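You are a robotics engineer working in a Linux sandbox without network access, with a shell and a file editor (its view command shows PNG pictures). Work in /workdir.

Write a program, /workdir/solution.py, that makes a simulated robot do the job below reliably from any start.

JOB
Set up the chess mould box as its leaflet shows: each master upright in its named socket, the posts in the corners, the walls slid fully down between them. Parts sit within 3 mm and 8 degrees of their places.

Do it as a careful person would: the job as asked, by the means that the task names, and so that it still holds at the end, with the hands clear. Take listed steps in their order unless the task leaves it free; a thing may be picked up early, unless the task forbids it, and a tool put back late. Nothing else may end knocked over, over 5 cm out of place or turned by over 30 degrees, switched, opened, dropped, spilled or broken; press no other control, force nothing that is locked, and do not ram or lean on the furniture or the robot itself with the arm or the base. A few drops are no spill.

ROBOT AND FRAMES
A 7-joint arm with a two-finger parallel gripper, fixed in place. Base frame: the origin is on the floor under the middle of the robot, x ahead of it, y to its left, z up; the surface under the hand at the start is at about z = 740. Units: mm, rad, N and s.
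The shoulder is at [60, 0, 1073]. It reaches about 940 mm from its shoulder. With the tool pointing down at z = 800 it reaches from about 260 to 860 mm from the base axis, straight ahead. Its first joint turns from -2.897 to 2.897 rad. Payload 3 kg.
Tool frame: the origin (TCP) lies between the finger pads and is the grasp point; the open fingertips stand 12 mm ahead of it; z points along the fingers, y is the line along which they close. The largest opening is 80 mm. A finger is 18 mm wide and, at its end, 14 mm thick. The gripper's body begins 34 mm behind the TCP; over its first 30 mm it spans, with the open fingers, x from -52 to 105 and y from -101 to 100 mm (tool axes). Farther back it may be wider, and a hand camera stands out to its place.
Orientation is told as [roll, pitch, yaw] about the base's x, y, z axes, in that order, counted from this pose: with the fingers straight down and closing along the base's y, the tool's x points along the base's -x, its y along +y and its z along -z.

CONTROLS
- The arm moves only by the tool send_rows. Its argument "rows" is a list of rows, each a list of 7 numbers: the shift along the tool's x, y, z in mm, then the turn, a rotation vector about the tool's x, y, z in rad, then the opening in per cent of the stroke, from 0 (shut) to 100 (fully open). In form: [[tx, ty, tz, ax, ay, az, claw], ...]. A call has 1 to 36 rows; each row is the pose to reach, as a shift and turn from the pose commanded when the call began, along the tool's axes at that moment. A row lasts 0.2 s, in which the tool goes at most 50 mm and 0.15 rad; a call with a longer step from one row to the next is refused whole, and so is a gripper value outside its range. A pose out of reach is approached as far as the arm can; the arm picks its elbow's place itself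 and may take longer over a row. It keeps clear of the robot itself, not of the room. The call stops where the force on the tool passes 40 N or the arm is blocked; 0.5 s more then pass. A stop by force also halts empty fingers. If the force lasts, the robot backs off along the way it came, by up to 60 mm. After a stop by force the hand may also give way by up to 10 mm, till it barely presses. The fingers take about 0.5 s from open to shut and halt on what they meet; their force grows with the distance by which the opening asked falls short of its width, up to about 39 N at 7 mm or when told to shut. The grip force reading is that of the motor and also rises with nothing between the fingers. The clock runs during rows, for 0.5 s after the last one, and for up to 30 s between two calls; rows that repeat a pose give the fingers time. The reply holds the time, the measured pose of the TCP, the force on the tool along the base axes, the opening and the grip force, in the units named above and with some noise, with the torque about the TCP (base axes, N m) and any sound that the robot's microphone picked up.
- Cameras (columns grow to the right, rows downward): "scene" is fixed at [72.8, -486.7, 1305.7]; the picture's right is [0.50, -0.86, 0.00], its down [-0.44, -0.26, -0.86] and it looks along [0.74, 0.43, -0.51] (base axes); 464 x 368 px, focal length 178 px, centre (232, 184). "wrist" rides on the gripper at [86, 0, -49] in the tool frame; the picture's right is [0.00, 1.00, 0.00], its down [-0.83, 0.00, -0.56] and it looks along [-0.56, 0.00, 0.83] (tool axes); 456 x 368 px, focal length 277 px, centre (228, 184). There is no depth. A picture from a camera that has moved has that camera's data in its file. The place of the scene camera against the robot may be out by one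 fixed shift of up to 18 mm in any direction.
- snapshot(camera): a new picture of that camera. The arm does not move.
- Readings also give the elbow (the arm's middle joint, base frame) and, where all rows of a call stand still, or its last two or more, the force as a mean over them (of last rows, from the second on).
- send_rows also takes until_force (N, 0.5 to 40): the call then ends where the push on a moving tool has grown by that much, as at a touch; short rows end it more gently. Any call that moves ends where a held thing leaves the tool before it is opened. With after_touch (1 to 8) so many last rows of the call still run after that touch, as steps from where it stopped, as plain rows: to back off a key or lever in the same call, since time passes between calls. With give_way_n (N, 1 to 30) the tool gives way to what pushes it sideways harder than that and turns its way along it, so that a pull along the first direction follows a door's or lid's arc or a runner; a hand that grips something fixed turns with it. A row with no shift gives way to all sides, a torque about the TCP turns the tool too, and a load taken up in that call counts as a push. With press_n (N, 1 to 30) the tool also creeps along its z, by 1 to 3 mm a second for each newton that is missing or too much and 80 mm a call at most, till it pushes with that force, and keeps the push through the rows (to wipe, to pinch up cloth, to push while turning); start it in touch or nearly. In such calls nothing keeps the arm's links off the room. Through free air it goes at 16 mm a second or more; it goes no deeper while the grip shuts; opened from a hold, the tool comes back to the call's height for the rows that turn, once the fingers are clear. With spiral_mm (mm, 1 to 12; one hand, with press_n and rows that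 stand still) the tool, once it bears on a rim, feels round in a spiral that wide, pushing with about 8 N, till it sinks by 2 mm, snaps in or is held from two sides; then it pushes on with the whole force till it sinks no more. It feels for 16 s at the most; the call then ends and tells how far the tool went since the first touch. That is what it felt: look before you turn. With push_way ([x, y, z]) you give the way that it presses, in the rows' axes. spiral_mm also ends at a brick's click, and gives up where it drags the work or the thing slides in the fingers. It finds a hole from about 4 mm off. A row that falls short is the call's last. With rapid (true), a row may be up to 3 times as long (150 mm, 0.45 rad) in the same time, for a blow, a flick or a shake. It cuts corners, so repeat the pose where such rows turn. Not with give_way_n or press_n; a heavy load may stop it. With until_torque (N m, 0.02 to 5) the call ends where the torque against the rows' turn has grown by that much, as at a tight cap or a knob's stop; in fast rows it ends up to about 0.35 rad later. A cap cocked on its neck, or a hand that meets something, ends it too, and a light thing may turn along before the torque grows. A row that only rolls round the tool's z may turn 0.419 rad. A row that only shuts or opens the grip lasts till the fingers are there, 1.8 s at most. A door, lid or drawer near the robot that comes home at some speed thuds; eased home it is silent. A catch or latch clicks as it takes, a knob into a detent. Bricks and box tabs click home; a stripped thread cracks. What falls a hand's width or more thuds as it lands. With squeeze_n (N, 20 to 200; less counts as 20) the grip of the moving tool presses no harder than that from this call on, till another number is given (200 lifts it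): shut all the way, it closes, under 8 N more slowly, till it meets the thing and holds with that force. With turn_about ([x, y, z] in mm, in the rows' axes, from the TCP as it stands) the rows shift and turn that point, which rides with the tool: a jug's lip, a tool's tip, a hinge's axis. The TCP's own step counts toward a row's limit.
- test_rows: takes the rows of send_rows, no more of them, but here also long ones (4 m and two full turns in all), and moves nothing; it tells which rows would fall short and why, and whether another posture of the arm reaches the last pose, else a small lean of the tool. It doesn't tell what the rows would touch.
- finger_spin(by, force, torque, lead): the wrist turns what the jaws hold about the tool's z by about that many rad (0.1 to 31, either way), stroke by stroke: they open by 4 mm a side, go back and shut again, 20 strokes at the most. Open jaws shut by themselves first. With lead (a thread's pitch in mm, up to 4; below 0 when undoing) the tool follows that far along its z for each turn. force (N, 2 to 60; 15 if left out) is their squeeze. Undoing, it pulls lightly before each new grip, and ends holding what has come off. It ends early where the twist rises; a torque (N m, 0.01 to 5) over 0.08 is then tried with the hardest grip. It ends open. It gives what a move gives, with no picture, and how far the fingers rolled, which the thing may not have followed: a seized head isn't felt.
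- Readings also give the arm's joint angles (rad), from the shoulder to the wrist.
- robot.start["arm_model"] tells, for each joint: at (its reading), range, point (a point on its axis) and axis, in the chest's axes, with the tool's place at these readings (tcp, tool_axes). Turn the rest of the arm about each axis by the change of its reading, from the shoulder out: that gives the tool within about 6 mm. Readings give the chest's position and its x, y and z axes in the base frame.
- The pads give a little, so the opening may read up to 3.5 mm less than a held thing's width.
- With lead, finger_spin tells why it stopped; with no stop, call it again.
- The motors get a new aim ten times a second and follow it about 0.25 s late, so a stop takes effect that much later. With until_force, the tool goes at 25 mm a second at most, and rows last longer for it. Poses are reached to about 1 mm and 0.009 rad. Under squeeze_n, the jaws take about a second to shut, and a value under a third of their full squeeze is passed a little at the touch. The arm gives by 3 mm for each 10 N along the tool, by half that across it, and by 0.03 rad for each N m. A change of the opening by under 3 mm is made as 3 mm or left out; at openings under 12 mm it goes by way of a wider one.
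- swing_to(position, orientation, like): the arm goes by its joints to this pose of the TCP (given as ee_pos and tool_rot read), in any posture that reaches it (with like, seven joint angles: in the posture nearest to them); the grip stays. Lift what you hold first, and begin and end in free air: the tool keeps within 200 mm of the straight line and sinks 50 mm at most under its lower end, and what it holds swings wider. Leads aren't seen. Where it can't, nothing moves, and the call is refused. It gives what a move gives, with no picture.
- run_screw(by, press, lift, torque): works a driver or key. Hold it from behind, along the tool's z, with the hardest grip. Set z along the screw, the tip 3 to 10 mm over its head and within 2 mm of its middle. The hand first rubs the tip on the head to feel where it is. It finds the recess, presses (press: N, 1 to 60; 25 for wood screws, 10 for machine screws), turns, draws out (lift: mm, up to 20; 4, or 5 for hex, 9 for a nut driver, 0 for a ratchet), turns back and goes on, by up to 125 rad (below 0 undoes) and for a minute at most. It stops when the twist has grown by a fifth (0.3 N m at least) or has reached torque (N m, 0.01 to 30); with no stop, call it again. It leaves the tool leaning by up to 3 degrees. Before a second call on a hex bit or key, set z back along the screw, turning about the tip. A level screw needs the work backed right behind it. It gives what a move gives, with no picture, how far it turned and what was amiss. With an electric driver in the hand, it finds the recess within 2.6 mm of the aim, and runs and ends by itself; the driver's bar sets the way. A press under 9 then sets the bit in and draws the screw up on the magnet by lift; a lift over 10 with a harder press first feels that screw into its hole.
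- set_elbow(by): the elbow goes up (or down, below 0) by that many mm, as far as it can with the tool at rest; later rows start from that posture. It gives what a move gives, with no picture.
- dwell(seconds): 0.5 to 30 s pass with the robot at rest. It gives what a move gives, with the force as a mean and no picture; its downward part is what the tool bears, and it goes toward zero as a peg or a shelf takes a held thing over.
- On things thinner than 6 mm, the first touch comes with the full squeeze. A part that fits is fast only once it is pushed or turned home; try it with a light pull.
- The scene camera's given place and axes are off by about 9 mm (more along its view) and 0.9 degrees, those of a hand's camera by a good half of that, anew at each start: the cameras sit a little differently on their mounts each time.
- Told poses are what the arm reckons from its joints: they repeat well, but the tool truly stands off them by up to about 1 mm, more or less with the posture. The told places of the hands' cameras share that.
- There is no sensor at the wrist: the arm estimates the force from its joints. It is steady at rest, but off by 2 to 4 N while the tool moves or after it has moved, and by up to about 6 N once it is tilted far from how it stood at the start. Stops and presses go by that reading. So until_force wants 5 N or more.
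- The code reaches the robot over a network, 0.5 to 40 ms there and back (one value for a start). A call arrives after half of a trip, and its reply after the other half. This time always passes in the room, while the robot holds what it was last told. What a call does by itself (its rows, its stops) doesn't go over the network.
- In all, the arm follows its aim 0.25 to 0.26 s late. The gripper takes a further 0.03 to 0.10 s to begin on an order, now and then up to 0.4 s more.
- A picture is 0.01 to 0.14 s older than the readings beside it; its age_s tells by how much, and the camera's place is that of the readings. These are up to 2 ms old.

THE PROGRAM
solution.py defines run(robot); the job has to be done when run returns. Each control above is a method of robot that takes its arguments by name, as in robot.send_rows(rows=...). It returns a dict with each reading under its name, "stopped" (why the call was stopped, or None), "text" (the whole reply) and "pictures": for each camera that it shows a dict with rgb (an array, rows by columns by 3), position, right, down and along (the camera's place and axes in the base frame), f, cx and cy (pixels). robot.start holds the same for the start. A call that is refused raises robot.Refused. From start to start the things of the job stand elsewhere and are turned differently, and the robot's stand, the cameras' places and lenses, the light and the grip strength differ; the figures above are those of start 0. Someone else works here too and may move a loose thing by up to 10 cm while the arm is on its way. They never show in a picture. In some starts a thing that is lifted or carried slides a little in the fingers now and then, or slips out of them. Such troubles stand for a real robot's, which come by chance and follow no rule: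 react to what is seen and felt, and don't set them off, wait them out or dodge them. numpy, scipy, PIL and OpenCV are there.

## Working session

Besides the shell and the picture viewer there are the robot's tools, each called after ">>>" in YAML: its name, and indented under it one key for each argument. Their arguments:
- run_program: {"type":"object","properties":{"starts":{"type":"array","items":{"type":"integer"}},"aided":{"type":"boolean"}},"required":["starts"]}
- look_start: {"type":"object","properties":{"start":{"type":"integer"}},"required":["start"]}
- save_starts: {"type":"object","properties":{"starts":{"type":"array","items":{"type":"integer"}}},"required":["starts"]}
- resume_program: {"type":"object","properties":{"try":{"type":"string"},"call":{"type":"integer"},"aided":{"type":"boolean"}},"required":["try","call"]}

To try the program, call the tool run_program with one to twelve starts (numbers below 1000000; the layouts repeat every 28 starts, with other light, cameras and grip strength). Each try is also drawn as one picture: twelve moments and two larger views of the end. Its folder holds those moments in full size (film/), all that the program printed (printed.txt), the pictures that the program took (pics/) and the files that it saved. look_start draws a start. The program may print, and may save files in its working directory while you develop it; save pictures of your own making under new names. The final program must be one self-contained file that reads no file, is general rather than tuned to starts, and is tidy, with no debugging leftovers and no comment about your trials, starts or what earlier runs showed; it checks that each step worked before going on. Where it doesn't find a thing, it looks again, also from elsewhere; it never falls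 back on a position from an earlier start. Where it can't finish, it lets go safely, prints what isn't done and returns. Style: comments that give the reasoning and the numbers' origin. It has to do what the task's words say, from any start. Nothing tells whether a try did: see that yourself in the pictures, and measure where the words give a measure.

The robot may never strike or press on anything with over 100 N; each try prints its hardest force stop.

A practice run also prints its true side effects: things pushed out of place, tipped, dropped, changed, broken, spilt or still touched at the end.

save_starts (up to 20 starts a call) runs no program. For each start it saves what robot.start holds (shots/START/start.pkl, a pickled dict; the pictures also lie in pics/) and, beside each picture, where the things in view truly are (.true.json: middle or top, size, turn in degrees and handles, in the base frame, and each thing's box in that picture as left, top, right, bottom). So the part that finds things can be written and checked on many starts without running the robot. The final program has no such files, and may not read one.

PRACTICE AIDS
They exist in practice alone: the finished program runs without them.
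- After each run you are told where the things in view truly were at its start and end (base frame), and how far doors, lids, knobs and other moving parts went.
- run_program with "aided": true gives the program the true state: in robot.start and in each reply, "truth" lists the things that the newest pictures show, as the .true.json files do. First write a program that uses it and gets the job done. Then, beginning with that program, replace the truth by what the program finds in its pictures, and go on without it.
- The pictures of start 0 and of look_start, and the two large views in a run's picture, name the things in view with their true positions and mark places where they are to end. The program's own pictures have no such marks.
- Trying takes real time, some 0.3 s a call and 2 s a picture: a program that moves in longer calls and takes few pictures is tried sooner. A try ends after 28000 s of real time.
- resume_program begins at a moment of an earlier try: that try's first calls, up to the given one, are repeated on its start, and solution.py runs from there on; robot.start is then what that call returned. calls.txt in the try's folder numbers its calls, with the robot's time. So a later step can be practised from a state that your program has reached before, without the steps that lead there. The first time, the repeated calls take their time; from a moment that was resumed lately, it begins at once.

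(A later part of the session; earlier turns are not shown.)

View /workdir/v/a.png

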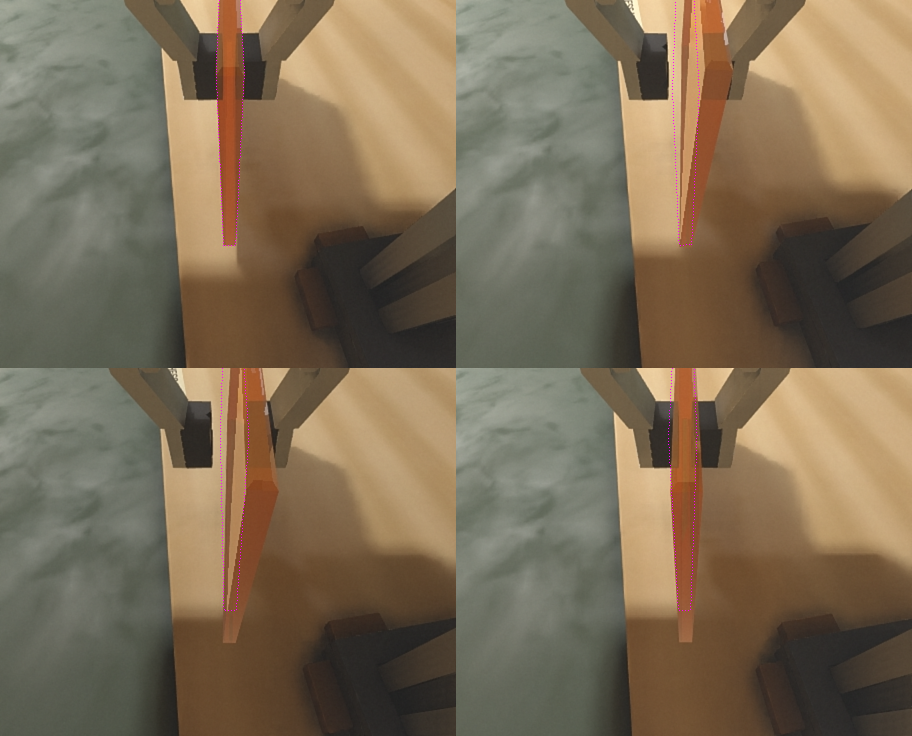

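```bash
cd /workdir && wc -l src/*.py && cat build.sh
```

```text
  152 src/10_shapes.py
  258 src/20_vision.py
  183 src/25_search.py
  132 src/30_arm.py
  130 src/40_plan.py
  300 src/50_kit.py
  598 src/60_job.py
 1753 total
#!/bin/bash
# ./build.sh [extra files]: final = src only; practice = src + debug.py
cd /workdir; cat src/[1-8]*.py "$@" > solution.py; python3 -m py_compile solution.py
```

```bash
cd /workdir && cat src/10_shapes.py src/20_vision.py
```

```text
"""Sets up the chess mould box: masters into their sockets, then the posts, then the walls.

The program keeps a model of the parts board and fits it to the hand camera's pictures.
Every part is looked for, gripped, checked in the hand, carried low round whatever stands
on the board, seated by feel and checked again. Units are mm, N and degrees.

Unless said otherwise, places are in the board's frame: the origin is the middle of the
mould base's top face, x points away from the robot, y to the left and z up.
"""
import functools
import itertools
import re
import typing

import cv2
import numpy as np
from scipy import ndimage, sparse
from scipy.sparse.csgraph import dijkstra
from scipy.spatial.transform import Rotation

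# ---------------------------------------------------------------------------- geometry

UP = np.array([0.0, 0.0, 1.0])


def turn(axis, degrees):
    return Rotation.from_euler(axis, degrees, degrees=True).as_matrix()


def unit(v):
    return v / np.maximum(np.linalg.norm(v, axis=-1, keepdims=True), 1e-9)


def angle(a, b):
    """The angle between two orientations."""
    return np.degrees(Rotation.from_matrix(a.T @ b).magnitude())


def heading(v):
    return np.degrees(np.arctan2(v[1], v[0]))


def wrapped(degrees, middle):
    return middle + (degrees - middle + 180) % 360 - 180


def down(yaw=0.0, lean=0.0):
    """The tool pointing down; a positive lean tips the fingers away from the camera."""
    return turn('z', yaw) @ turn('y', -lean) @ np.diag([-1.0, 1.0, -1.0])


class Pose:
    """A rigid placement. Calling it maps points out of its own frame."""

    def __init__(self, p=(0, 0, 0), R=np.eye(3)):
        self.p, self.R = np.array(p, float), np.array(R, float)

    def __call__(self, points):
        return np.asarray(points, float) @ self.R.T + self.p

    def __mul__(self, other):
        return Pose(self(other.p), self.R @ other.R)

    def inv(self):
        return Pose(-self.R.T @ self.p, self.R.T)

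    def shifted(self, by):
        return Pose(self.p + by, self.R)

    def nudged(self, twist, about):
        """Shifted by twist[:3] and turned by the rotation vector twist[3:] about a point."""
        R = Rotation.from_rotvec(twist[3:]).as_matrix()
        return Pose(about + R @ (self.p - about) + twist[:3], R @ self.R)

    @property
    def tilt(self):
        return np.degrees(np.arccos(np.clip(self.R[2, 2], -1, 1)))


def spun(pose, degrees):
    return pose * Pose(R=turn('z', degrees))


# ----------------------------------------------------------------------------- the kit
# The kit's sizes were measured in close-up pictures of it. Where it and its parts stand
# is found anew every time.

TABLE_Z, BOARD_Z, CLEAT_Z, SOCKET_Z, HOLE_Z, POST_TOP_Z = -25.0, -16.0, -4.0, -5.0, -12.0, 76.0
BOARD_X, BOARD_Y = (-130.0, 180.0), (-380.0, 380.0)
BASE_X, BASE_Y = 76.0, 102.0                # half sizes
POST_X, POST_Y = 56.0, 82.0                 # the middles of the corner holes
RACKS_Y = (-160.0, -215.0, -270.0, -325.0)
BENCH_X = -400.0                            # the table's front edge
LEAFLET_X = 188.0                           # the leaflet stands behind the board and leans back
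# The sockets as the base's lettering names them, in the order of the leaflet's steps.
SOCKETS = {'queen': (23, -46), 'king': (23, 0), 'bishop': (23, 46),
           'knight': (-21, -46), 'pawn': (-21, 0), 'rook': (-21, 46)}
WALLS = ('long', 'short')


def ground(x, y):
    """The height of the table, the board or the base at these places."""
    on_board = (x > BOARD_X[0]) & (x < BOARD_X[1]) & (abs(y) < BOARD_Y[1])
    return np.where((abs(x) < BASE_X) & (abs(y) < BASE_Y), 0.0, np.where(on_board, BOARD_Z, TABLE_Z))


def box(x, y, z):
    return np.array([(a, b, c) for a in x for b in y for c in z], float)


def lathe(foot, *upper):
    """A turned piece from (radius, height) pairs; all masters have the same kind of foot."""
    profile = [(foot - 1, 0), (foot, 1), (foot, 7.3), (0.76 * foot, 10), (0.6 * foot, 13), *upper]
    a = np.linspace(0, 2 * np.pi, 40, endpoint=False)
    rings = [np.c_[r * np.cos(a), r * np.sin(a), np.full(len(a), z)] for r, z in profile]
    return [np.vstack(rings[:4])] + [np.vstack(pair) for pair in zip(rings[3:], rings[4:])]


def slab(half, *outline):
    return np.array([(x, y, z) for x in (-half, half) for y, z in outline], float)


# Each part is a list of convex pieces, with the origin under the middle of its foot.
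CROSS = [box((-1.5, 1.5), (-1.5, 1.5), (56.7, 67.5)), box((-1.5, 1.5), (-4.7, 4.7), (61, 64))]
SHAPES = {
    'king': lathe(16, (6, 40), (10.6, 40.3), (10.6, 42.3), (6.2, 43.5), (9.6, 54.7), (1.6, 57)) + CROSS,
    'queen': lathe(15, (5.4, 38.5), (10, 39), (9.8, 41), (6.6, 42), (9.3, 53.5), (8, 55.5), (2, 57), (1.5, 60)),
    'bishop': lathe(13.5, (5.2, 31), (9, 31.3), (9, 33.5), (6.4, 35.5), (7, 41), (2, 50), (1.8, 53)),
    'rook': lathe(13, (7.8, 29), (10.4, 34), (10.4, 44.5)),
    'pawn': lathe(11.5, (4.6, 23), (7.8, 24), (7.8, 26), (4.2, 26.9), (6.2, 29.3), (6.9, 32.3),
                  (6.2, 35.3), (3.8, 38.1), (0.5, 39.2)),
    'knight': lathe(14, (8.8, 15.5))
    + [slab(5, (6, 16), (5, 27), (2, 33), (-7, 40), (-9.5, 27), (-8, 16)),
       slab(5, (2, 33), (10, 32), (11, 37), (2, 46), (-3, 46), (-7, 40)),
       slab(4.5, (1.5, 46), (-0.5, 50), (-2.5, 46))],
    'post': [np.vstack([box((3, 10), (3, 10), (0, 86.6)), box((4.2, 8.8), (4.2, 8.8), (88,))]) * [a, b, 1]
             for a in (-1, 1) for b in (-1, 1)] + [box((-5, 5), (-5, 5), (0, 88))],
    'long': [box((-76.5, 76.5), (-2.5, 2.5), (0, 78))],
    'short': [box((-50.5, 50.5), (-2.5, 2.5), (0, 78))],
}
CORNERS = {kind: np.vstack(pieces) for kind, pieces in SHAPES.items()}
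HEIGHT = {kind: points[:, 2].max() for kind, points in CORNERS.items()}


def blocks(points):
    """The box round these points, cut so small that one depth will do for each piece."""
    cuts = [np.linspace(a, b, int((b - a) / 26) + 2) for a, b in zip(points.min(0), points.max(0))]
    return [box(*spans) for spans in itertools.product(*(zip(cut, cut[1:]) for cut in cuts))]


# The parts as things that hide others or stand in the way.
SOLIDS = {kind: SHAPES[kind] if kind in SOCKETS else blocks(CORNERS[kind]) for kind in SHAPES}


# ------------------------------------------------------------------------------ seeing

# Where the hand camera is said to sit in the tool's frame (from the robot's data sheet).
MOUNT = Pose([86.0, 0.0, -49.3], turn('y', -34.216) @ turn('z', 90))


def fingers(opening):
    """Both fingers as convex pieces in the tool's frame: the pad and the slanted link above it."""
    pad = box((-9, 9), (0, 14), (-10, 12))
    link = np.vstack([box((-9, 9), (1, 14), (-9,)), box((-12, 12), (18, 42), (-40,))])
    return [(piece + [0, opening / 2, 0]) * [1, side, 1] for piece in (pad, link) for side in (1, -1)]


class View:
    """A picture with its camera. `frame` maps the robot's frame to the one that is worked in."""

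    def __init__(self, picture, frame=Pose(), correction=Pose(), opening=None):
        u, _, v = np.linalg.svd(np.array([picture['right'], picture['down'], picture['along']]).T)
        self.told = frame * Pose(picture['position'], u @ v)
        self.camera = self.told * correction
        self.tool = self.told * MOUNT.inv()
        self.f, self.centre = picture['f'], np.array([picture['cx'], picture['cy']]) - 0.5
        self.rgb = np.asarray(picture['rgb'], np.float32)
        self.hand = [] if opening is None else [self.tool(piece) for piece in fingers(opening)]
        self.looks_like = {}

    def project(self, points, camera=None):
        camera = camera or self.camera
        local = (points - camera.p) @ camera.R
        return local[..., :2] / np.maximum(local[..., 2:], 1.0) * self.f + self.centre

    def depth(self, points):
        return (points - self.camera.p) @ self.camera.R[:, 2]

    def nearest(self, pieces):
        """For each pixel, how near the hand or one of these convex pieces comes to the camera."""
        image = np.full(self.rgb.shape[:2], 1e4, np.float32)
        for piece in sorted(self.hand + pieces, key=lambda piece: -self.depth(piece).mean()):
            if self.depth(piece).min() > 5:
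                hull = cv2.convexHull(np.rint(self.project(piece)).astype(np.int32))
                cv2.fillConvexPoly(image, hull, float(self.depth(piece).mean()))
        image = cv2.erode(image, np.ones((5, 5)))
        image[:3] = image[-3:] = image[:, :3] = image[:, -3:] = 0
        return image


def sample(image, uv):
    """The image's values at these pixel positions; zero outside."""
    shape = uv.shape[:-1]
    flat = np.asarray(uv, np.float32).reshape(-1, 2)
    rows = np.resize(flat, (len(flat) // 1024 + 1, 1024, 2))
    values = cv2.remap(image, rows, None, cv2.INTER_LINEAR)
    return values.reshape(-1, *image.shape[2:])[:len(flat)].reshape(*shape, *image.shape[2:])


def along_edges(view, starts, ends, spacing):
    """Points about `spacing` pixels apart on these lines, with the lines' normals in the picture."""
    step = view.project(ends) - view.project(starts)
    length = np.minimum(np.linalg.norm(step, axis=1), 600)
    total = np.cumsum(length)
    ticks = np.arange(spacing / 2, total[-1], spacing)
    k = np.searchsorted(total, ticks)
    left = (total[k] - ticks) / length[k]
    before, after = (1 - left) * view.depth(starts)[k].clip(5), left * view.depth(ends)[k].clip(5)
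    part = before / (before + after)            # evenly spaced in the picture, not in the room
    return starts[k] + part[:, None] * (ends - starts)[k], unit(step[k])[:, ::-1] * [1, -1], k


def outline(view, pieces, spacing):
    """Points on the silhouette of these convex pieces, and its outward normals in the picture."""
    flat = [view.project(piece).astype(np.float32) for piece in pieces]
    hulls = [cv2.convexHull(uv, returnPoints=False)[:, 0] for uv in flat]
    starts = np.vstack([piece[hull] for piece, hull in zip(pieces, hulls)])
    ends = np.vstack([piece[np.roll(hull, -1)] for piece, hull in zip(pieces, hulls)])
    points, normals, _ = along_edges(view, starts, ends, spacing)
    beyond = view.project(points) + 0.4 * normals
    free = np.ones(len(points), bool)
    for uv, hull in zip(flat, hulls):
        a = uv[hull]
        out = (np.roll(a, -1, 0) - a)[:, ::-1] * [1, -1]
        free &= (beyond @ out.T > (a * out).sum(1)).any(1)
    return points[free], normals[free]


def rectangle(x, y, half_x, half_y, z):
    return np.array([(x + a * half_x, y + b * half_y, z) for a, b in ((1, 1), (1, -1), (-1, -1), (-1, 1))])


# The base's rim, its four holes and its yellow label, which is the only one brighter inside.
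BASE_MARKS = np.array([rectangle(0, 0, BASE_X, BASE_Y, 0)]
                      + [rectangle(a * POST_X, b * POST_Y, 10.4, 10.4, 0) for a in (1, -1) for b in (1, -1)]
                      + [rectangle(-68, 0, 5.1, 30.1, 0.9)])


def base_marks(view, pose):
    """The base's edges; their normals point from dark to bright."""
    starts, ends = pose(BASE_MARKS.reshape(-1, 3)), pose(np.roll(BASE_MARKS, -1, 1).reshape(-1, 3))
    points, normals, k = along_edges(view, starts, ends, 4.0)
    facing = (np.cross(UP, ends - starts)[k] * (view.camera.p - points)).sum(1) > 0
    keep = ~((k < 4) & facing)          # where the side shows, the rim is dark on dark
    normals[k >= 20] *= -1
    return points[keep], normals[keep]


# On one face of a post: the two lips of its slot and the two halves of its top edge.
CREASES = np.array([[(10, side * 3, 86.6), end] for side in (1, -1) for end in ((10, side * 3, 12), (10, side * 10, 86.6))])


def marks(view, kind, pose):
    """Points on the edges that the thing should show, with their normals in the picture."""
    if kind == 'base':
        return base_marks(view, pose)
    pieces = [pose(piece) for piece in SHAPES[kind]]
    for piece in pieces:                # what is sunk into the base does not show
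        piece[:, 2] = np.maximum(piece[:, 2], ground(*pose.p[:2]) if pose.tilt < 10 else TABLE_Z)
    found = [outline(view, pieces, 3.0)]
    for face in (spun(pose, spin) for spin in (0, 90, 180, 270) if kind == 'post'):
        if unit(view.camera.p - face([10, 0, 44])) @ face.R[:, 0] > 0.25:
            found.append(along_edges(view, face(CREASES[:, 0]), face(CREASES[:, 1]), 4.0)[:2])
    return map(np.vstack, zip(*found))


def nearest_edges(view, uv, normals, window, kind):
    """Offsets along the normals to the likeliest edge within the window, and how clear it is."""
    s = np.arange(-window - 3, window + 3.1, 0.5)
    line = uv[:, None] + normals[:, None] * s[:, None]
    aside = normals[:, None, ::-1] * [1, -1]
    colours = (sample(view.rgb, line - aside) + sample(view.rgb, line) + sample(view.rgb, line + aside)) / 3
    slope = 2 * ndimage.gaussian_filter1d(colours, 1.3, axis=1, order=1)
    if kind == 'base':
        strength = np.maximum(slope.mean(2), 0)
        warm = np.log((colours[..., 0] + 5) / (colours[..., 2] + 5))     # wood is warm even in shadow
        fitting = np.clip((0.42 - np.roll(warm, 5, 1)) / 0.2, 0.03, 1)
    else:
        strength, fitting = np.sqrt((slope ** 2).mean(2)), 0.7
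        if kind != 'post':              # close up, a post mirrors the wood, so its colour tells nothing
            like = sample(view.looks_like[kind], line)
            fitting = np.clip(0.3 + np.roll(like, 4, 1) - 0.8 * np.roll(like, -4, 1), 0.03, 1)
    peak = (strength >= np.roll(strength, 1, 1)) & (strength > np.roll(strength, -1, 1)) & (abs(s) <= window)
    merit = peak * fitting * strength ** 2 / (strength ** 2 + 25)
    i = (merit * np.exp(-0.5 * (s / window) ** 2)).argmax(1).clip(1, len(s) - 2)
    a, b, c = (strength[np.arange(len(i)), i + d] for d in (-1, 0, 1))
    offset = s[i] + 0.25 * np.clip((a - c) / np.minimum(a - 2 * b + c, -1e-6), -2, 2)
    return offset, merit[np.arange(len(i)), i]


def match_edges(view, kind, pose, window, nearest):
    """The visible model points, their normals, the edges found for them and those edges' merits."""
    points, normals = marks(view, kind, pose)
    uv = view.project(points)
    seen = (view.depth(points) > 5) & (sample(nearest, uv) > view.depth(points) - 3)
    offset, merit = nearest_edges(view, uv[seen], normals[seen], window, kind)
    return pose.inv()(points[seen]), normals[seen], uv[seen] + offset[:, None] * normals[seen], merit


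def solve(misfit, x, weight, scale):
    """Robust least squares; x is in standard deviations, which keeps unseen directions at zero."""
    slopes = np.array([(misfit(x + 1e-3 * e) - misfit(x)) / 1e-3 for e in np.eye(len(x))]).T
    for _ in range(4):
        r = misfit(x)
        w = weight / (1 + (r / scale) ** 2) / scale ** 2
        x = x - np.linalg.solve(slopes.T * w @ slopes + np.eye(len(x)), slopes.T * w @ r + x)
    return x


# Ways in which a fit may move a thing: twists (shift, rotation vector), each one standard deviation long.
def ways(shift, rotation, axes=np.eye(3)):
    twists = np.zeros((6, 6))
    twists[:3, :3], twists[3:, 3:] = axes * shift, axes * np.radians(rotation)
    return twists[:, twists.any(0)]


def misfits(views, matches, pose, correction=None):
    return np.concatenate([((view.project(pose(points), correction and view.told * correction) - uv) * normals).sum(1)
                           for view, (points, normals, uv, _) in zip(views, matches)])


def agreement(pose, views, matches, window):
    """For each visible point of the model, from 0 to 1: does the picture have the right edge there?"""
    merit = np.concatenate([match[3] for match in matches])
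    return np.exp(-1.33 * (misfits(views, matches, pose) / window) ** 2) * np.minimum(merit / 0.4, 1)


def fit(kind, pose, views, twists, windows=(6, 4, 2, 2), others=(), about=None):
    """Moves the model onto the pictures' edges. Gives its pose and the share of its outline that agrees."""
    about = pose([0, 0, HEIGHT.get(kind, 0) / 2]) if about is None else about
    nearest = [view.nearest(list(others)) for view in views]
    x = np.zeros(twists.shape[1])
    for window in windows:
        matches = [match_edges(view, kind, pose.nudged(twists @ x, about), window, near)
                   for view, near in zip(views, nearest)]
        merit = np.concatenate([match[3] for match in matches])
        if len(merit) < 15:
            return pose, 0.0
        x = solve(lambda x: misfits(views, matches, pose.nudged(twists @ x, about)), x, merit, window / 4)
    pose = pose.nudged(twists @ x, about)
    share = agreement(pose, views, matches, 2).mean()
    if kind not in ('base', 'post'):
        inside = [sample(view.looks_like[kind], uv - 2.5 * normals) for view, (_, normals, uv, _) in zip(views, matches)]
        share *= min(1, 0.2 + 1.5 * np.concatenate(inside).mean())
    return pose, float(share)


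def match_plan(view, guess, yaws, reach, cell, half):
    """Correlates a rough plan of the board with the picture, laid flat. Gives the score and the board."""
    def grid(margin):
        return np.meshgrid(*[np.arange(-h - margin, h + margin + 0.1, cell) for h in half], indexing='ij')

    x, y = grid(0)
    table = (80, 100, 85)
    plan = np.full((*x.shape, 3), table, np.float32)
    plan[(x > BOARD_X[0]) & (x < BOARD_X[1]) & (abs(y) < BOARD_Y[1])] = (210, 175, 125)
    plan[(abs(x) < BASE_X) & (abs(y) < BASE_Y)] = (62, 62, 68)
    plan[(abs(x + 68) < 5) & (abs(y) < 30)] = (200, 160, 50)
    plan[(abs(abs(x) - POST_X) < 10) & (abs(abs(y) - POST_Y) < 10)] = (35, 35, 38)
    plan[(abs(abs(x) - 44) < 3) & (abs((y + 23) % 46 - 23) < 12) & (abs(y) < 69)] = (115, 115, 118)   # lettering
    plan[(abs(x - 10) < 60) & (y < -150) & (y > -335)] = (185, 115, 60)
    x, y = grid(reach)
    results = []
    for yaw in yaws:
        pose = guess * Pose(R=turn('z', yaw))
        uv = view.project(pose(np.dstack([x, y, np.zeros(x.shape)]))).astype(np.float32)
        flat = cv2.remap(view.rgb, uv, None, cv2.INTER_LINEAR, borderValue=table)
        _, score, _, (j, i) = cv2.minMaxLoc(cv2.matchTemplate(flat, plan, cv2.TM_CCOEFF_NORMED))
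        results.append((score, pose * Pose([i * cell - reach, j * cell - reach, 0])))
    return max(results, key=lambda result: result[0])


def calibrate(close_views, all_views, base):
    """The base's pose and the camera's true seat on the hand, from pictures taken all round the base."""
    spread = np.array([20, 20, 8, 1e-3, 1e-3, 0.1, 7, 7, 7, 0.012, 0.012, 0.012])

    def unpack(x):
        return base.nudged((x * spread)[:6], base.p), Pose().nudged((x * spread)[6:], np.zeros(3))

    def adjust(x, views, matches, scale):
        merit = np.concatenate([match[3] for match in matches])
        return solve(lambda x: misfits(views, matches, *unpack(x)), x, merit, scale)

    # Until the seat is known, each picture puts the base somewhere else, so each finds its own edges.
    views, matches = [], []
    for view in close_views:
        _, own = match_plan(view, base, (-3, -1.5, 0, 1.5, 3), 30, 2, (74, 88))
        own, share = fit('base', own, [view], ways([5, 5, 8], [0.6, 0.6, 2]), (9, 6, 4, 2, 2))
        if share > 0.4:
            views.append(view)
            matches.append(match_edges(view, 'base', own, 2, view.nearest([])))
    if len(views) < 3:
        return None
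    x = adjust(adjust(np.zeros(12), views, matches, 20), views, matches, 1)
    for window in (5, 3, 2):
        for view in all_views:
            view.camera = view.told * unpack(x)[1]
        matches = [match_edges(view, 'base', unpack(x)[0], window, view.nearest([])) for view in all_views]
        x = adjust(x, all_views, matches, window / 4)
    return unpack(x)
```

```bash
cd /workdir && cat src/25_search.py src/30_arm.py
```

```text
# Each material runs from its shaded to its lit colour: log red/green, log blue/green and log
# brightness, all against the base's grey, which takes out the camera's cast and gain. The
# first number is the spread in hue. The posts are metal and mirror the wood.
BACKGROUNDS = [(0.025, (0.23, -0.33, -0.3), (0.17, -0.31, 0.3), (0.13, -0.27, 0.75)),      # board
               (0.03, (-0.05, -0.16, -0.4), (-0.08, -0.13, 0.1), (-0.08, -0.12, 0.35)),    # table
               (0.03, (0.03, -0.04, -1.0), (0.02, -0.02, -0.4), (0.0, 0.0, 0.0)),          # base
               (0.04, (0.22, -0.24, -0.8), (0.3, -0.3, -0.4), (0.3, -0.38, 0.1))]          # racks and cleats
PLASTIC = (0.07, (0.44, -0.48, -0.4), (0.48, -0.58, 0.0), (0.35, -0.42, 0.3))
COLOURS = {'long': PLASTIC, 'short': PLASTIC,
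           'post': (0.035, (0.09, -0.15, -0.6), (0.11, -0.19, 0.1), (0.09, -0.17, 0.45), (0.02, -0.03, 0.4)),
           'king': (0.035, (0.14, -0.21, -0.05), (0.05, -0.1, 0.55), (0.02, -0.06, 1.05)),
           'pawn': (0.03, (0.11, -0.16, -0.3), (0.03, -0.04, 0.15), (0.0, 0.01, 0.4), (0.0, 0.01, 0.65)),
           'queen': (0.08, (0.5, -0.13, -0.65), (0.77, -0.14, 0.0), (0.6, -0.07, 0.35)),
           'bishop': (0.05, (-0.04, 0.09, -0.5), (-0.19, 0.29, 0.0), (-0.25, 0.34, 0.45)),
           'rook': (0.07, (-0.16, -0.31, -0.55), (-0.42, -0.36, 0.0), (-0.37, -0.32, 0.4)),
           'knight': (0.07, (0.25, -0.38, -0.45), (0.32, -0.58, -0.2), (0.24, -0.85, 0.2), (0.17, -0.87, 0.6))}


class Palette:
    """Tells, pixel by pixel, how much more a colour is like a part's than like any background's."""
    LOW, STEP, CELLS = np.array([-0.7, -1.2, -1.1]), np.array([0.02, 0.02, 0.1]), (85, 85, 24)

    def __init__(self, view, base):
        x, y = np.meshgrid(np.arange(-60.0, 60, 3), np.arange(-70.0, 70, 3))
        self.grey = np.median(sample(view.rgb, view.project(base(np.c_[x.ravel(), y.ravel(), 0 * x.ravel()]))), 0)
        cells = self.LOW + self.STEP * np.indices(self.CELLS).reshape(3, -1).T

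        def likeness(spread, *colours):
            line = np.vstack([np.linspace(a, b, 6) for a, b in zip(colours, colours[1:])])
            return np.max([(1 + (((cells - c) / [spread, spread, 0.12]) ** 2).sum(1) / 6) ** -4.5 for c in line], 0)

        rest = np.max([likeness(*colour) for colour in BACKGROUNDS], 0) + 0.01
        own = {kind: likeness(*colour) for kind, colour in COLOURS.items()}
        vivid = np.max([own[kind] for kind in ('long', 'queen', 'rook', 'knight')], 0)
        # The walls are translucent, and take on some of the colour behind them.
        self.tables = {kind: (like / (like + rest + vivid * (vivid > like) * (kind not in WALLS))).astype(np.float32)
                       for kind, like in own.items()}

    def sort(self, rgb):
        r, g, b = np.log((cv2.GaussianBlur(rgb, (0, 0), 0.8) + 10) / (self.grey + 10)).transpose(2, 0, 1)
        index = np.rint((np.dstack([r - g, b - g, (r + g + b) / 3]) - self.LOW) / self.STEP).astype(int)
        cell = np.ravel_multi_index(tuple(index.transpose(2, 0, 1)), self.CELLS, mode='clip')
        return {kind: table[cell] for kind, table in self.tables.items()}


# Directions spread evenly over the sphere, about 12 degrees apart.
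_z, _a = np.linspace(-0.997, 0.997, 300), np.arange(300) * np.pi * (3 - 5 ** 0.5)
DIRECTIONS = np.c_[np.sqrt(1 - _z ** 2) * np.cos(_a), np.sqrt(1 - _z ** 2) * np.sin(_a), _z]


@functools.lru_cache(maxsize=None)
def silhouettes(kind):
    """For each direction, points just inside and just outside the silhouette, from the part's middle."""
    found = []
    for direction in DIRECTIONS:
        right = unit(np.cross(UP, direction))
        lower = np.cross(-direction, right)
        view = View(dict(position=300 * direction, right=right, down=lower, along=-direction,
                         f=300, cx=0, cy=0, rgb=0))
        points, normals = outline(view, [piece - HEIGHT[kind] / 2 * UP for piece in SHAPES[kind]], 2.0)
        pick = np.linspace(0, len(points) - 1, 40).astype(int)
        points, normals = points[pick], normals[pick] @ [right, lower]
        found.append([points - 2 * normals, points + 2.5 * normals])
    return np.array(found, np.float32)


def coverage(kind, middles, rotations, views, images):
    """For many poses at once: how well the part's colour fills the silhouette and stops at it."""
    total = 0
    for view, image in zip(views, images):
        toward = np.einsum('nij,ni->nj', rotations, view.camera.p - middles)
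        points = silhouettes(kind)[(toward @ DIRECTIONS.T).argmax(1)].reshape(len(middles), -1, 3)
        values = sample(image, view.project(points @ rotations.transpose(0, 2, 1) + middles[:, None]))
        total = total + values[:, :40].mean(1) - 0.7 * values[:, 40:].mean(1)
    return total / len(views)


def colour_evidence(kind, views, others):
    """Per picture: above zero where it shows the part's colour, and zero where something known is."""
    return [np.where(view.nearest(others) < 1e4, 0, view.looks_like[kind] - 0.25).astype(np.float32) for view in views]


def anneal(kind, middles, rotations, twists, views, images):
    """Keeps the best poses and shakes them ever less. Gives a few distinct ones, the best first."""
    rng = np.random.default_rng(0)
    for size in (5, 4, 3, 2.5, 2, 1.5, 1, 0.7, 0):
        blurred = [cv2.GaussianBlur(image, (0, 0), 0.3 + 0.4 * size) for image in images]
        best = np.argsort(-coverage(kind, middles, rotations, views, blurred))[:200]
        noise = size * rng.normal(size=(1600, twists.shape[1])) @ twists.T
        noise[:200] = 0
        middles = np.tile(middles[best], (8, 1)) + noise[:, :3]
        rotations = Rotation.from_rotvec(noise[:, 3:]).as_matrix() @ np.tile(rotations[best], (8, 1, 1))
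    poses = []
    for middle, R in zip(middles[:200], rotations):
        pose = Pose(middle - HEIGHT[kind] / 2 * R[:, 2], R)
        if len(poses) < 4 and all(np.linalg.norm(pose.p - other.p) > 8 for other in poses):
            poses.append(pose)
    return poses


def search(kind, views, others, around, radius, upright):
    """Likely poses of a part within the radius, standing or in any attitude."""
    rng = np.random.default_rng(0)
    images = colour_evidence(kind, views, others)
    x, y = np.mgrid[-radius:radius:4, -radius:radius:4].reshape(2, -1) + np.reshape(around[:2], (2, 1))
    x, y = x[x < LEAFLET_X + 20], y[x < LEAFLET_X + 20]
    heights = [HEIGHT[kind] / 2] if upright else [3, 10, 18, 27, 38, 50]
    middles = np.vstack([np.c_[x, y, ground(x, y) + height] for height in heights])
    blurred = [cv2.GaussianBlur(image, (0, 0), 6 if kind in WALLS else 2) for image in images]
    evidence = sum(sample(image, view.project(middles)) for view, image in zip(views, blurred))
    middles = middles[np.argsort(-evidence)[:400 if kind in SOCKETS else 1200]]
    count = 24000 if kind in WALLS or not upright else 4000
    middles = middles[rng.integers(len(middles), size=count)]
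    turns = rng.uniform(0, 360, (count, 3))
    # Most things that have fallen stand or lie; some lean.
    turns[:, 1] = 0 if upright else np.choose(rng.integers(4, size=count), [0, 90, 95, turns[:, 1] / 2.6])
    if kind in WALLS:
        turns[:, 2] = 90 * (turns[:, 2] < 300)
    twists = ways([0.7, 0.7, 0], [0, 0, 2]) if upright else ways([0.7, 0.7, 0.4], [2, 2, 2])
    return anneal(kind, middles, Rotation.from_euler('ZYZ', turns, degrees=True).as_matrix(), twists, views, images)


def best_fit(kind, poses, views, twists, others, windows=(5, 3, 2)):
    return max((fit(kind, pose, views, twists, windows, others) for pose in poses), key=lambda result: result[1])


def foot_shift(kind, pose, view, window, others):
    """The hand's camera sees a held wall edge-on, so all that shows sharply is where its foot ends. Gives the
    shift along the wall that brings the model's foot to that edge; None if there is none within the window."""
    toward = np.sign((view.camera.p - pose.p) @ pose.R[:, 0]) * pose.R[:, 0]
    points = pose([(0, y, 0) for y in np.linspace(-1.4, 1.4, 5)]) + CORNERS[kind][:, 0].max() * toward
    uv = view.project(points)
    step = view.project(points + toward) - uv
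    offset, merit = nearest_edges(view, uv, unit(step), window, kind)
    hidden = sample(view.nearest(others), uv) < view.depth(points) - 3
    if hidden.any() or np.median(merit) < 0.15 or np.ptp(offset) > 2:
        return None
    return toward * np.median(offset) / np.linalg.norm(step[2])


def pose_in_hand(kind, expected, view, others):
    """Where a held part is, and its share. One picture can't tell a shift along the line of sight, so the
    plainest account is kept unless another is clearly better: it sits still, it slid down, or it swung."""
    nearest, tool = view.nearest(others), view.tool
    sliding = ways([0, 0.4, 1], [0.3, 1.0 * (kind in WALLS), 0.3], tool.R)

    def support(pose, window=2):                # a sum, for a slid post agrees everywhere but at its ends
        return (agreement(pose, [view], [match_edges(view, kind, pose, window, nearest)], window) - 0.5).sum()

    def refined(poses, window, twists):
        poses = sorted(poses, key=lambda pose: -support(pose, window))[:4]
        fits = [fit(kind, pose, [view], twists, (window + 2, 3, 2, 2), others, tool.p) for pose in poses]
        return max(fits, key=lambda result: support(result[0]))

    pose, share = refined([expected], 2, sliding)
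    floor = ground(*(pose.p + box((-25, 25), (-25, 25), (0,))).T[:2]).min() or (SOCKET_Z if kind in SOCKETS else HOLE_Z)
    depths = np.arange(0.5, np.clip(pose.p[2] - floor + 2, 1, 40), 1.5)
    slid = refined([pose.shifted(-depth * UP) for depth in depths], 2, sliding)
    if support(slid[0]) > support(pose) + 10:
        pose, share = slid
    if share < 0.6 or kind == 'post' and share < 0.7 or kind in WALLS and share < 0.8:
        # It swings easily between the pads; across them it only gives when it is pushed against something.
        swings = [(0, swing, 0) for swing in range(-45, 46, 3)] + list(itertools.product((-8, -4, 4, 8), (-6, 0, 6), (0,)))
        swung = refined([expected.shifted(-depth * UP).nudged([0, 0, 0, *tool.R @ np.radians(swing)], tool.p)
                         for depth in depths[::2] for swing in swings], 5, ways([2, 0.6, 3], [2, 3, 0.3], tool.R))
        if swung[1] > max(share + 0.15, 0.6):
            return swung
    return pose, share


def spin_of_cross(pose, views):
    """The king turned so that its cross runs along the pictures' edges. Each picture may be a pixel off."""
    shifts = np.mgrid[-1.5:1.6:0.5, -1.5:1.6:0.5].reshape(2, -1).T[:, None]

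    def agreement(view, pose):
        points, normals = outline(view, [pose(piece) for piece in CROSS], 1.0)
        uv = view.project(points) + shifts
        across, along = (((sample(view.rgb, uv + 0.8 * way) - sample(view.rgb, uv - 0.8 * way)) ** 2).sum(2)
                         for way in (normals, normals[:, ::-1] * [1, -1]))
        return ((across - along) / (across + along + 100)).mean(1).max()
    return max((spun(pose, spin) for spin in range(0, 180, 2)), key=lambda pose: sum(agreement(view, pose) for view in views))


# ------------------------------------------------------------------------------ moving

class Trouble(Exception):
    """A step did not go as planned; the program looks again and replans."""


class Dropped(Trouble):
    """The part has left the fingers."""


class Arm:
    """Sends the tool to poses given in the working frame."""
    SHOULDER = np.array([60.0, 0.0, 1073.0])

    def __init__(self, robot):
        self.robot, self.frame, self.correction = robot, Pose(), Pose()
        self.read(robot.start)
        self.aim, self.claw = self.measured, self.opening

    def read(self, reply):
        self.measured = Pose(reply['ee_pos'], Rotation.from_euler('xyz', reply['tool_rot']).as_matrix() @ down())
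        self.opening = reply['opening']

    @property
    def tool(self):
        return self.frame * self.aim

    def bearing(self, tool):
        """The direction from the shoulder to the wrist, as a yaw in the working frame."""
        return heading(tool([0, 0, -207]) - self.frame(self.SHOULDER))

    def yaw(self, tool):
        """The tool's yaw, counted so that the last joint's dead zone is never crossed."""
        return wrapped(heading(tool.R[:, 1]) - 90, self.bearing(tool) + 42)

    def spans(self, places, R):
        """Above zero where the arm can hold the tool like this without stretching out, straightening its wrist
        or reaching the last joint's stops. A wrist that passes through straight flips over and then sticks.
        From the arm's model: the wrist lies 207 mm behind the TCP and 88 mm to its side, the two links are 327
        and 393 mm long, the forearm's axis dips 12 degrees under the line from the elbow to the wrist, and the
        last joint turns the tool from -119 to 209 degrees."""
        flange = places - 207 * R[:, 2] - self.frame(self.SHOULDER)
        aside, bends = np.cross(np.cross(flange, UP), R[:, 2]), []
        for _ in range(2):                      # the wrist's side depends on the forearm, and that on the wrist
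            wrist = flange + 88 * unit(aside)
            outward, length = unit(wrist * [1, 1, 0]), np.linalg.norm(wrist, axis=-1, keepdims=True)
            dip = (np.arccos(np.clip((length ** 2 + 393 ** 2 - 327 ** 2) / (2 * 393 * length), -1, 1))
                   - np.arcsin(wrist[..., 2:] / length) + np.radians(12))
            x, y, _ = ((np.cos(dip) * outward - np.sin(dip) * UP) @ R).T
            aside = -np.array([x, y]).T @ R[:, :2].T
            bends.append(np.degrees(0.6 * abs(np.cross(UP, outward) @ R[:, 2])
                                    - (np.sin(dip) * outward + np.cos(dip) * UP) @ R[:, 2]))
        yaw = wrapped(heading(R[:, 1]) - 90 - heading(flange.T).T, 42)
        roll = wrapped(heading([-x, -y]).T, yaw)
        return np.min([700 - length[..., 0], length[..., 0] - 280, np.min(bends, 0) - 10,
                       157 - abs(yaw - 42), 157 - abs(roll - 42)], 0)

    def reaches(self, tool):
        return self.spans(tool.p, tool.R) > 0

    def swing(self, a, b):
        """How far the tool turns and leans from one pose to the other."""
        return abs(self.yaw(b) - self.yaw(a)) + angle(turn('z', -self.yaw(a)) @ a.R, turn('z', -self.yaw(b)) @ b.R)

    def between(self, a, b, share):
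        yaws = self.yaw(a), self.yaw(b)
        first, last = turn('z', -yaws[0]) @ a.R, turn('z', -yaws[1]) @ b.R
        lean = Rotation.from_rotvec(share * Rotation.from_matrix(last @ first.T).as_rotvec()).as_matrix() @ first
        return Pose(a.p + share * (b.p - a.p), turn('z', yaws[0] + share * (yaws[1] - yaws[0])) @ lean)

    def send(self, poses, **how):
        """One call. Tells whether it ended early at a touch; any other stop is a Trouble."""
        rows = []
        for pose in poses:
            step = self.tool.inv() * pose
            rows.append([*step.p.tolist(), *Rotation.from_matrix(step.R).as_rotvec().tolist(), min(self.claw / 0.8, 100)])
        reply = self.robot.send_rows(rows=rows, **how)
        self.read(reply)
        stop = reply['stopped'] or ''
        if 'lies on the row' in stop:                   # a touch leaves the aim where the tool got to
            row = int(re.search(r'row (\d+)', stop).group(1))
            a, b = ([self.tool] + poses)[row - 1:row + 1]
            share = (self.frame(self.measured.p) - a.p) @ (b.p - a.p) / max((b.p - a.p) @ (b.p - a.p), 1e-6)
            self.aim = self.frame.inv() * self.between(a, b, np.clip(share, 0, 1))
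        else:
            self.aim = self.measured if stop or 'press_n' in how else self.frame.inv() * poses[-1]
        # Rows count from the aim, which is never told. Its estimate is drawn toward the readings at
        # rest: slowly as a rule, since single readings are 0.5 mm off it, and at once after a stop.
        off = self.measured.p - self.aim.p
        short = np.linalg.norm(off) > 10 or angle(self.measured.R, self.aim.R) > 3
        if short:
            self.aim = self.measured
        elif not stop and poses[-1] is poses[-2]:
            twist = Rotation.from_matrix(self.measured.R @ self.aim.R.T).as_rotvec()
            self.aim = self.aim.nudged([*np.where(abs(off) > 1.2, off, 0.3 * off), *0.2 * twist], self.aim.p)
        if 'left the tool' in stop:
            raise Dropped('the part slipped out of the fingers')
        if 'press_n' in how or 'as much as was asked' in stop:
            return True
        if stop or short:
            raise Trouble(stop or 'the arm fell short')
        return False

    def move(self, goal, speed=200.0, guard=None):
        """A straight move that ends at rest. With a guard in N, tells whether it touched something."""
        start = self.tool
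        count = int(max(np.linalg.norm(goal.p - start.p) / (0.2 * speed), self.swing(start, goal) / min(7, speed / 8))) + 1
        poses = [self.between(start, goal, (k + 1) / count) for k in range(count)]
        how = {'until_force': guard} if guard else {}
        while len(poses) > 24:                          # keeps each call's turn under half a circle
            if self.send(poses[:20], **how):
                return True
            del poses[:20]
        return self.send(poses + [goal] * 2, **how)

    def ease(self, goal, speed=40.0):
        """A guarded move on which nothing should be met. It is repeated if the aim turns out to be off."""
        for _ in range(2):
            if self.move(goal, speed, guard=9):
                self.move(self.tool.shifted(-3 * unit(goal.p - self.tool.p)), 20)
                raise Trouble('something was in the way')
            if np.linalg.norm(goal.p - self.tool.p) < 1:
                return

    def grip(self, opening):
        self.claw = float(opening)
        self.send([self.tool] * 3)

    def look(self):
        return View(self.robot.snapshot(camera='wrist')['pictures']['wrist'], self.frame, self.correction, self.opening)
```

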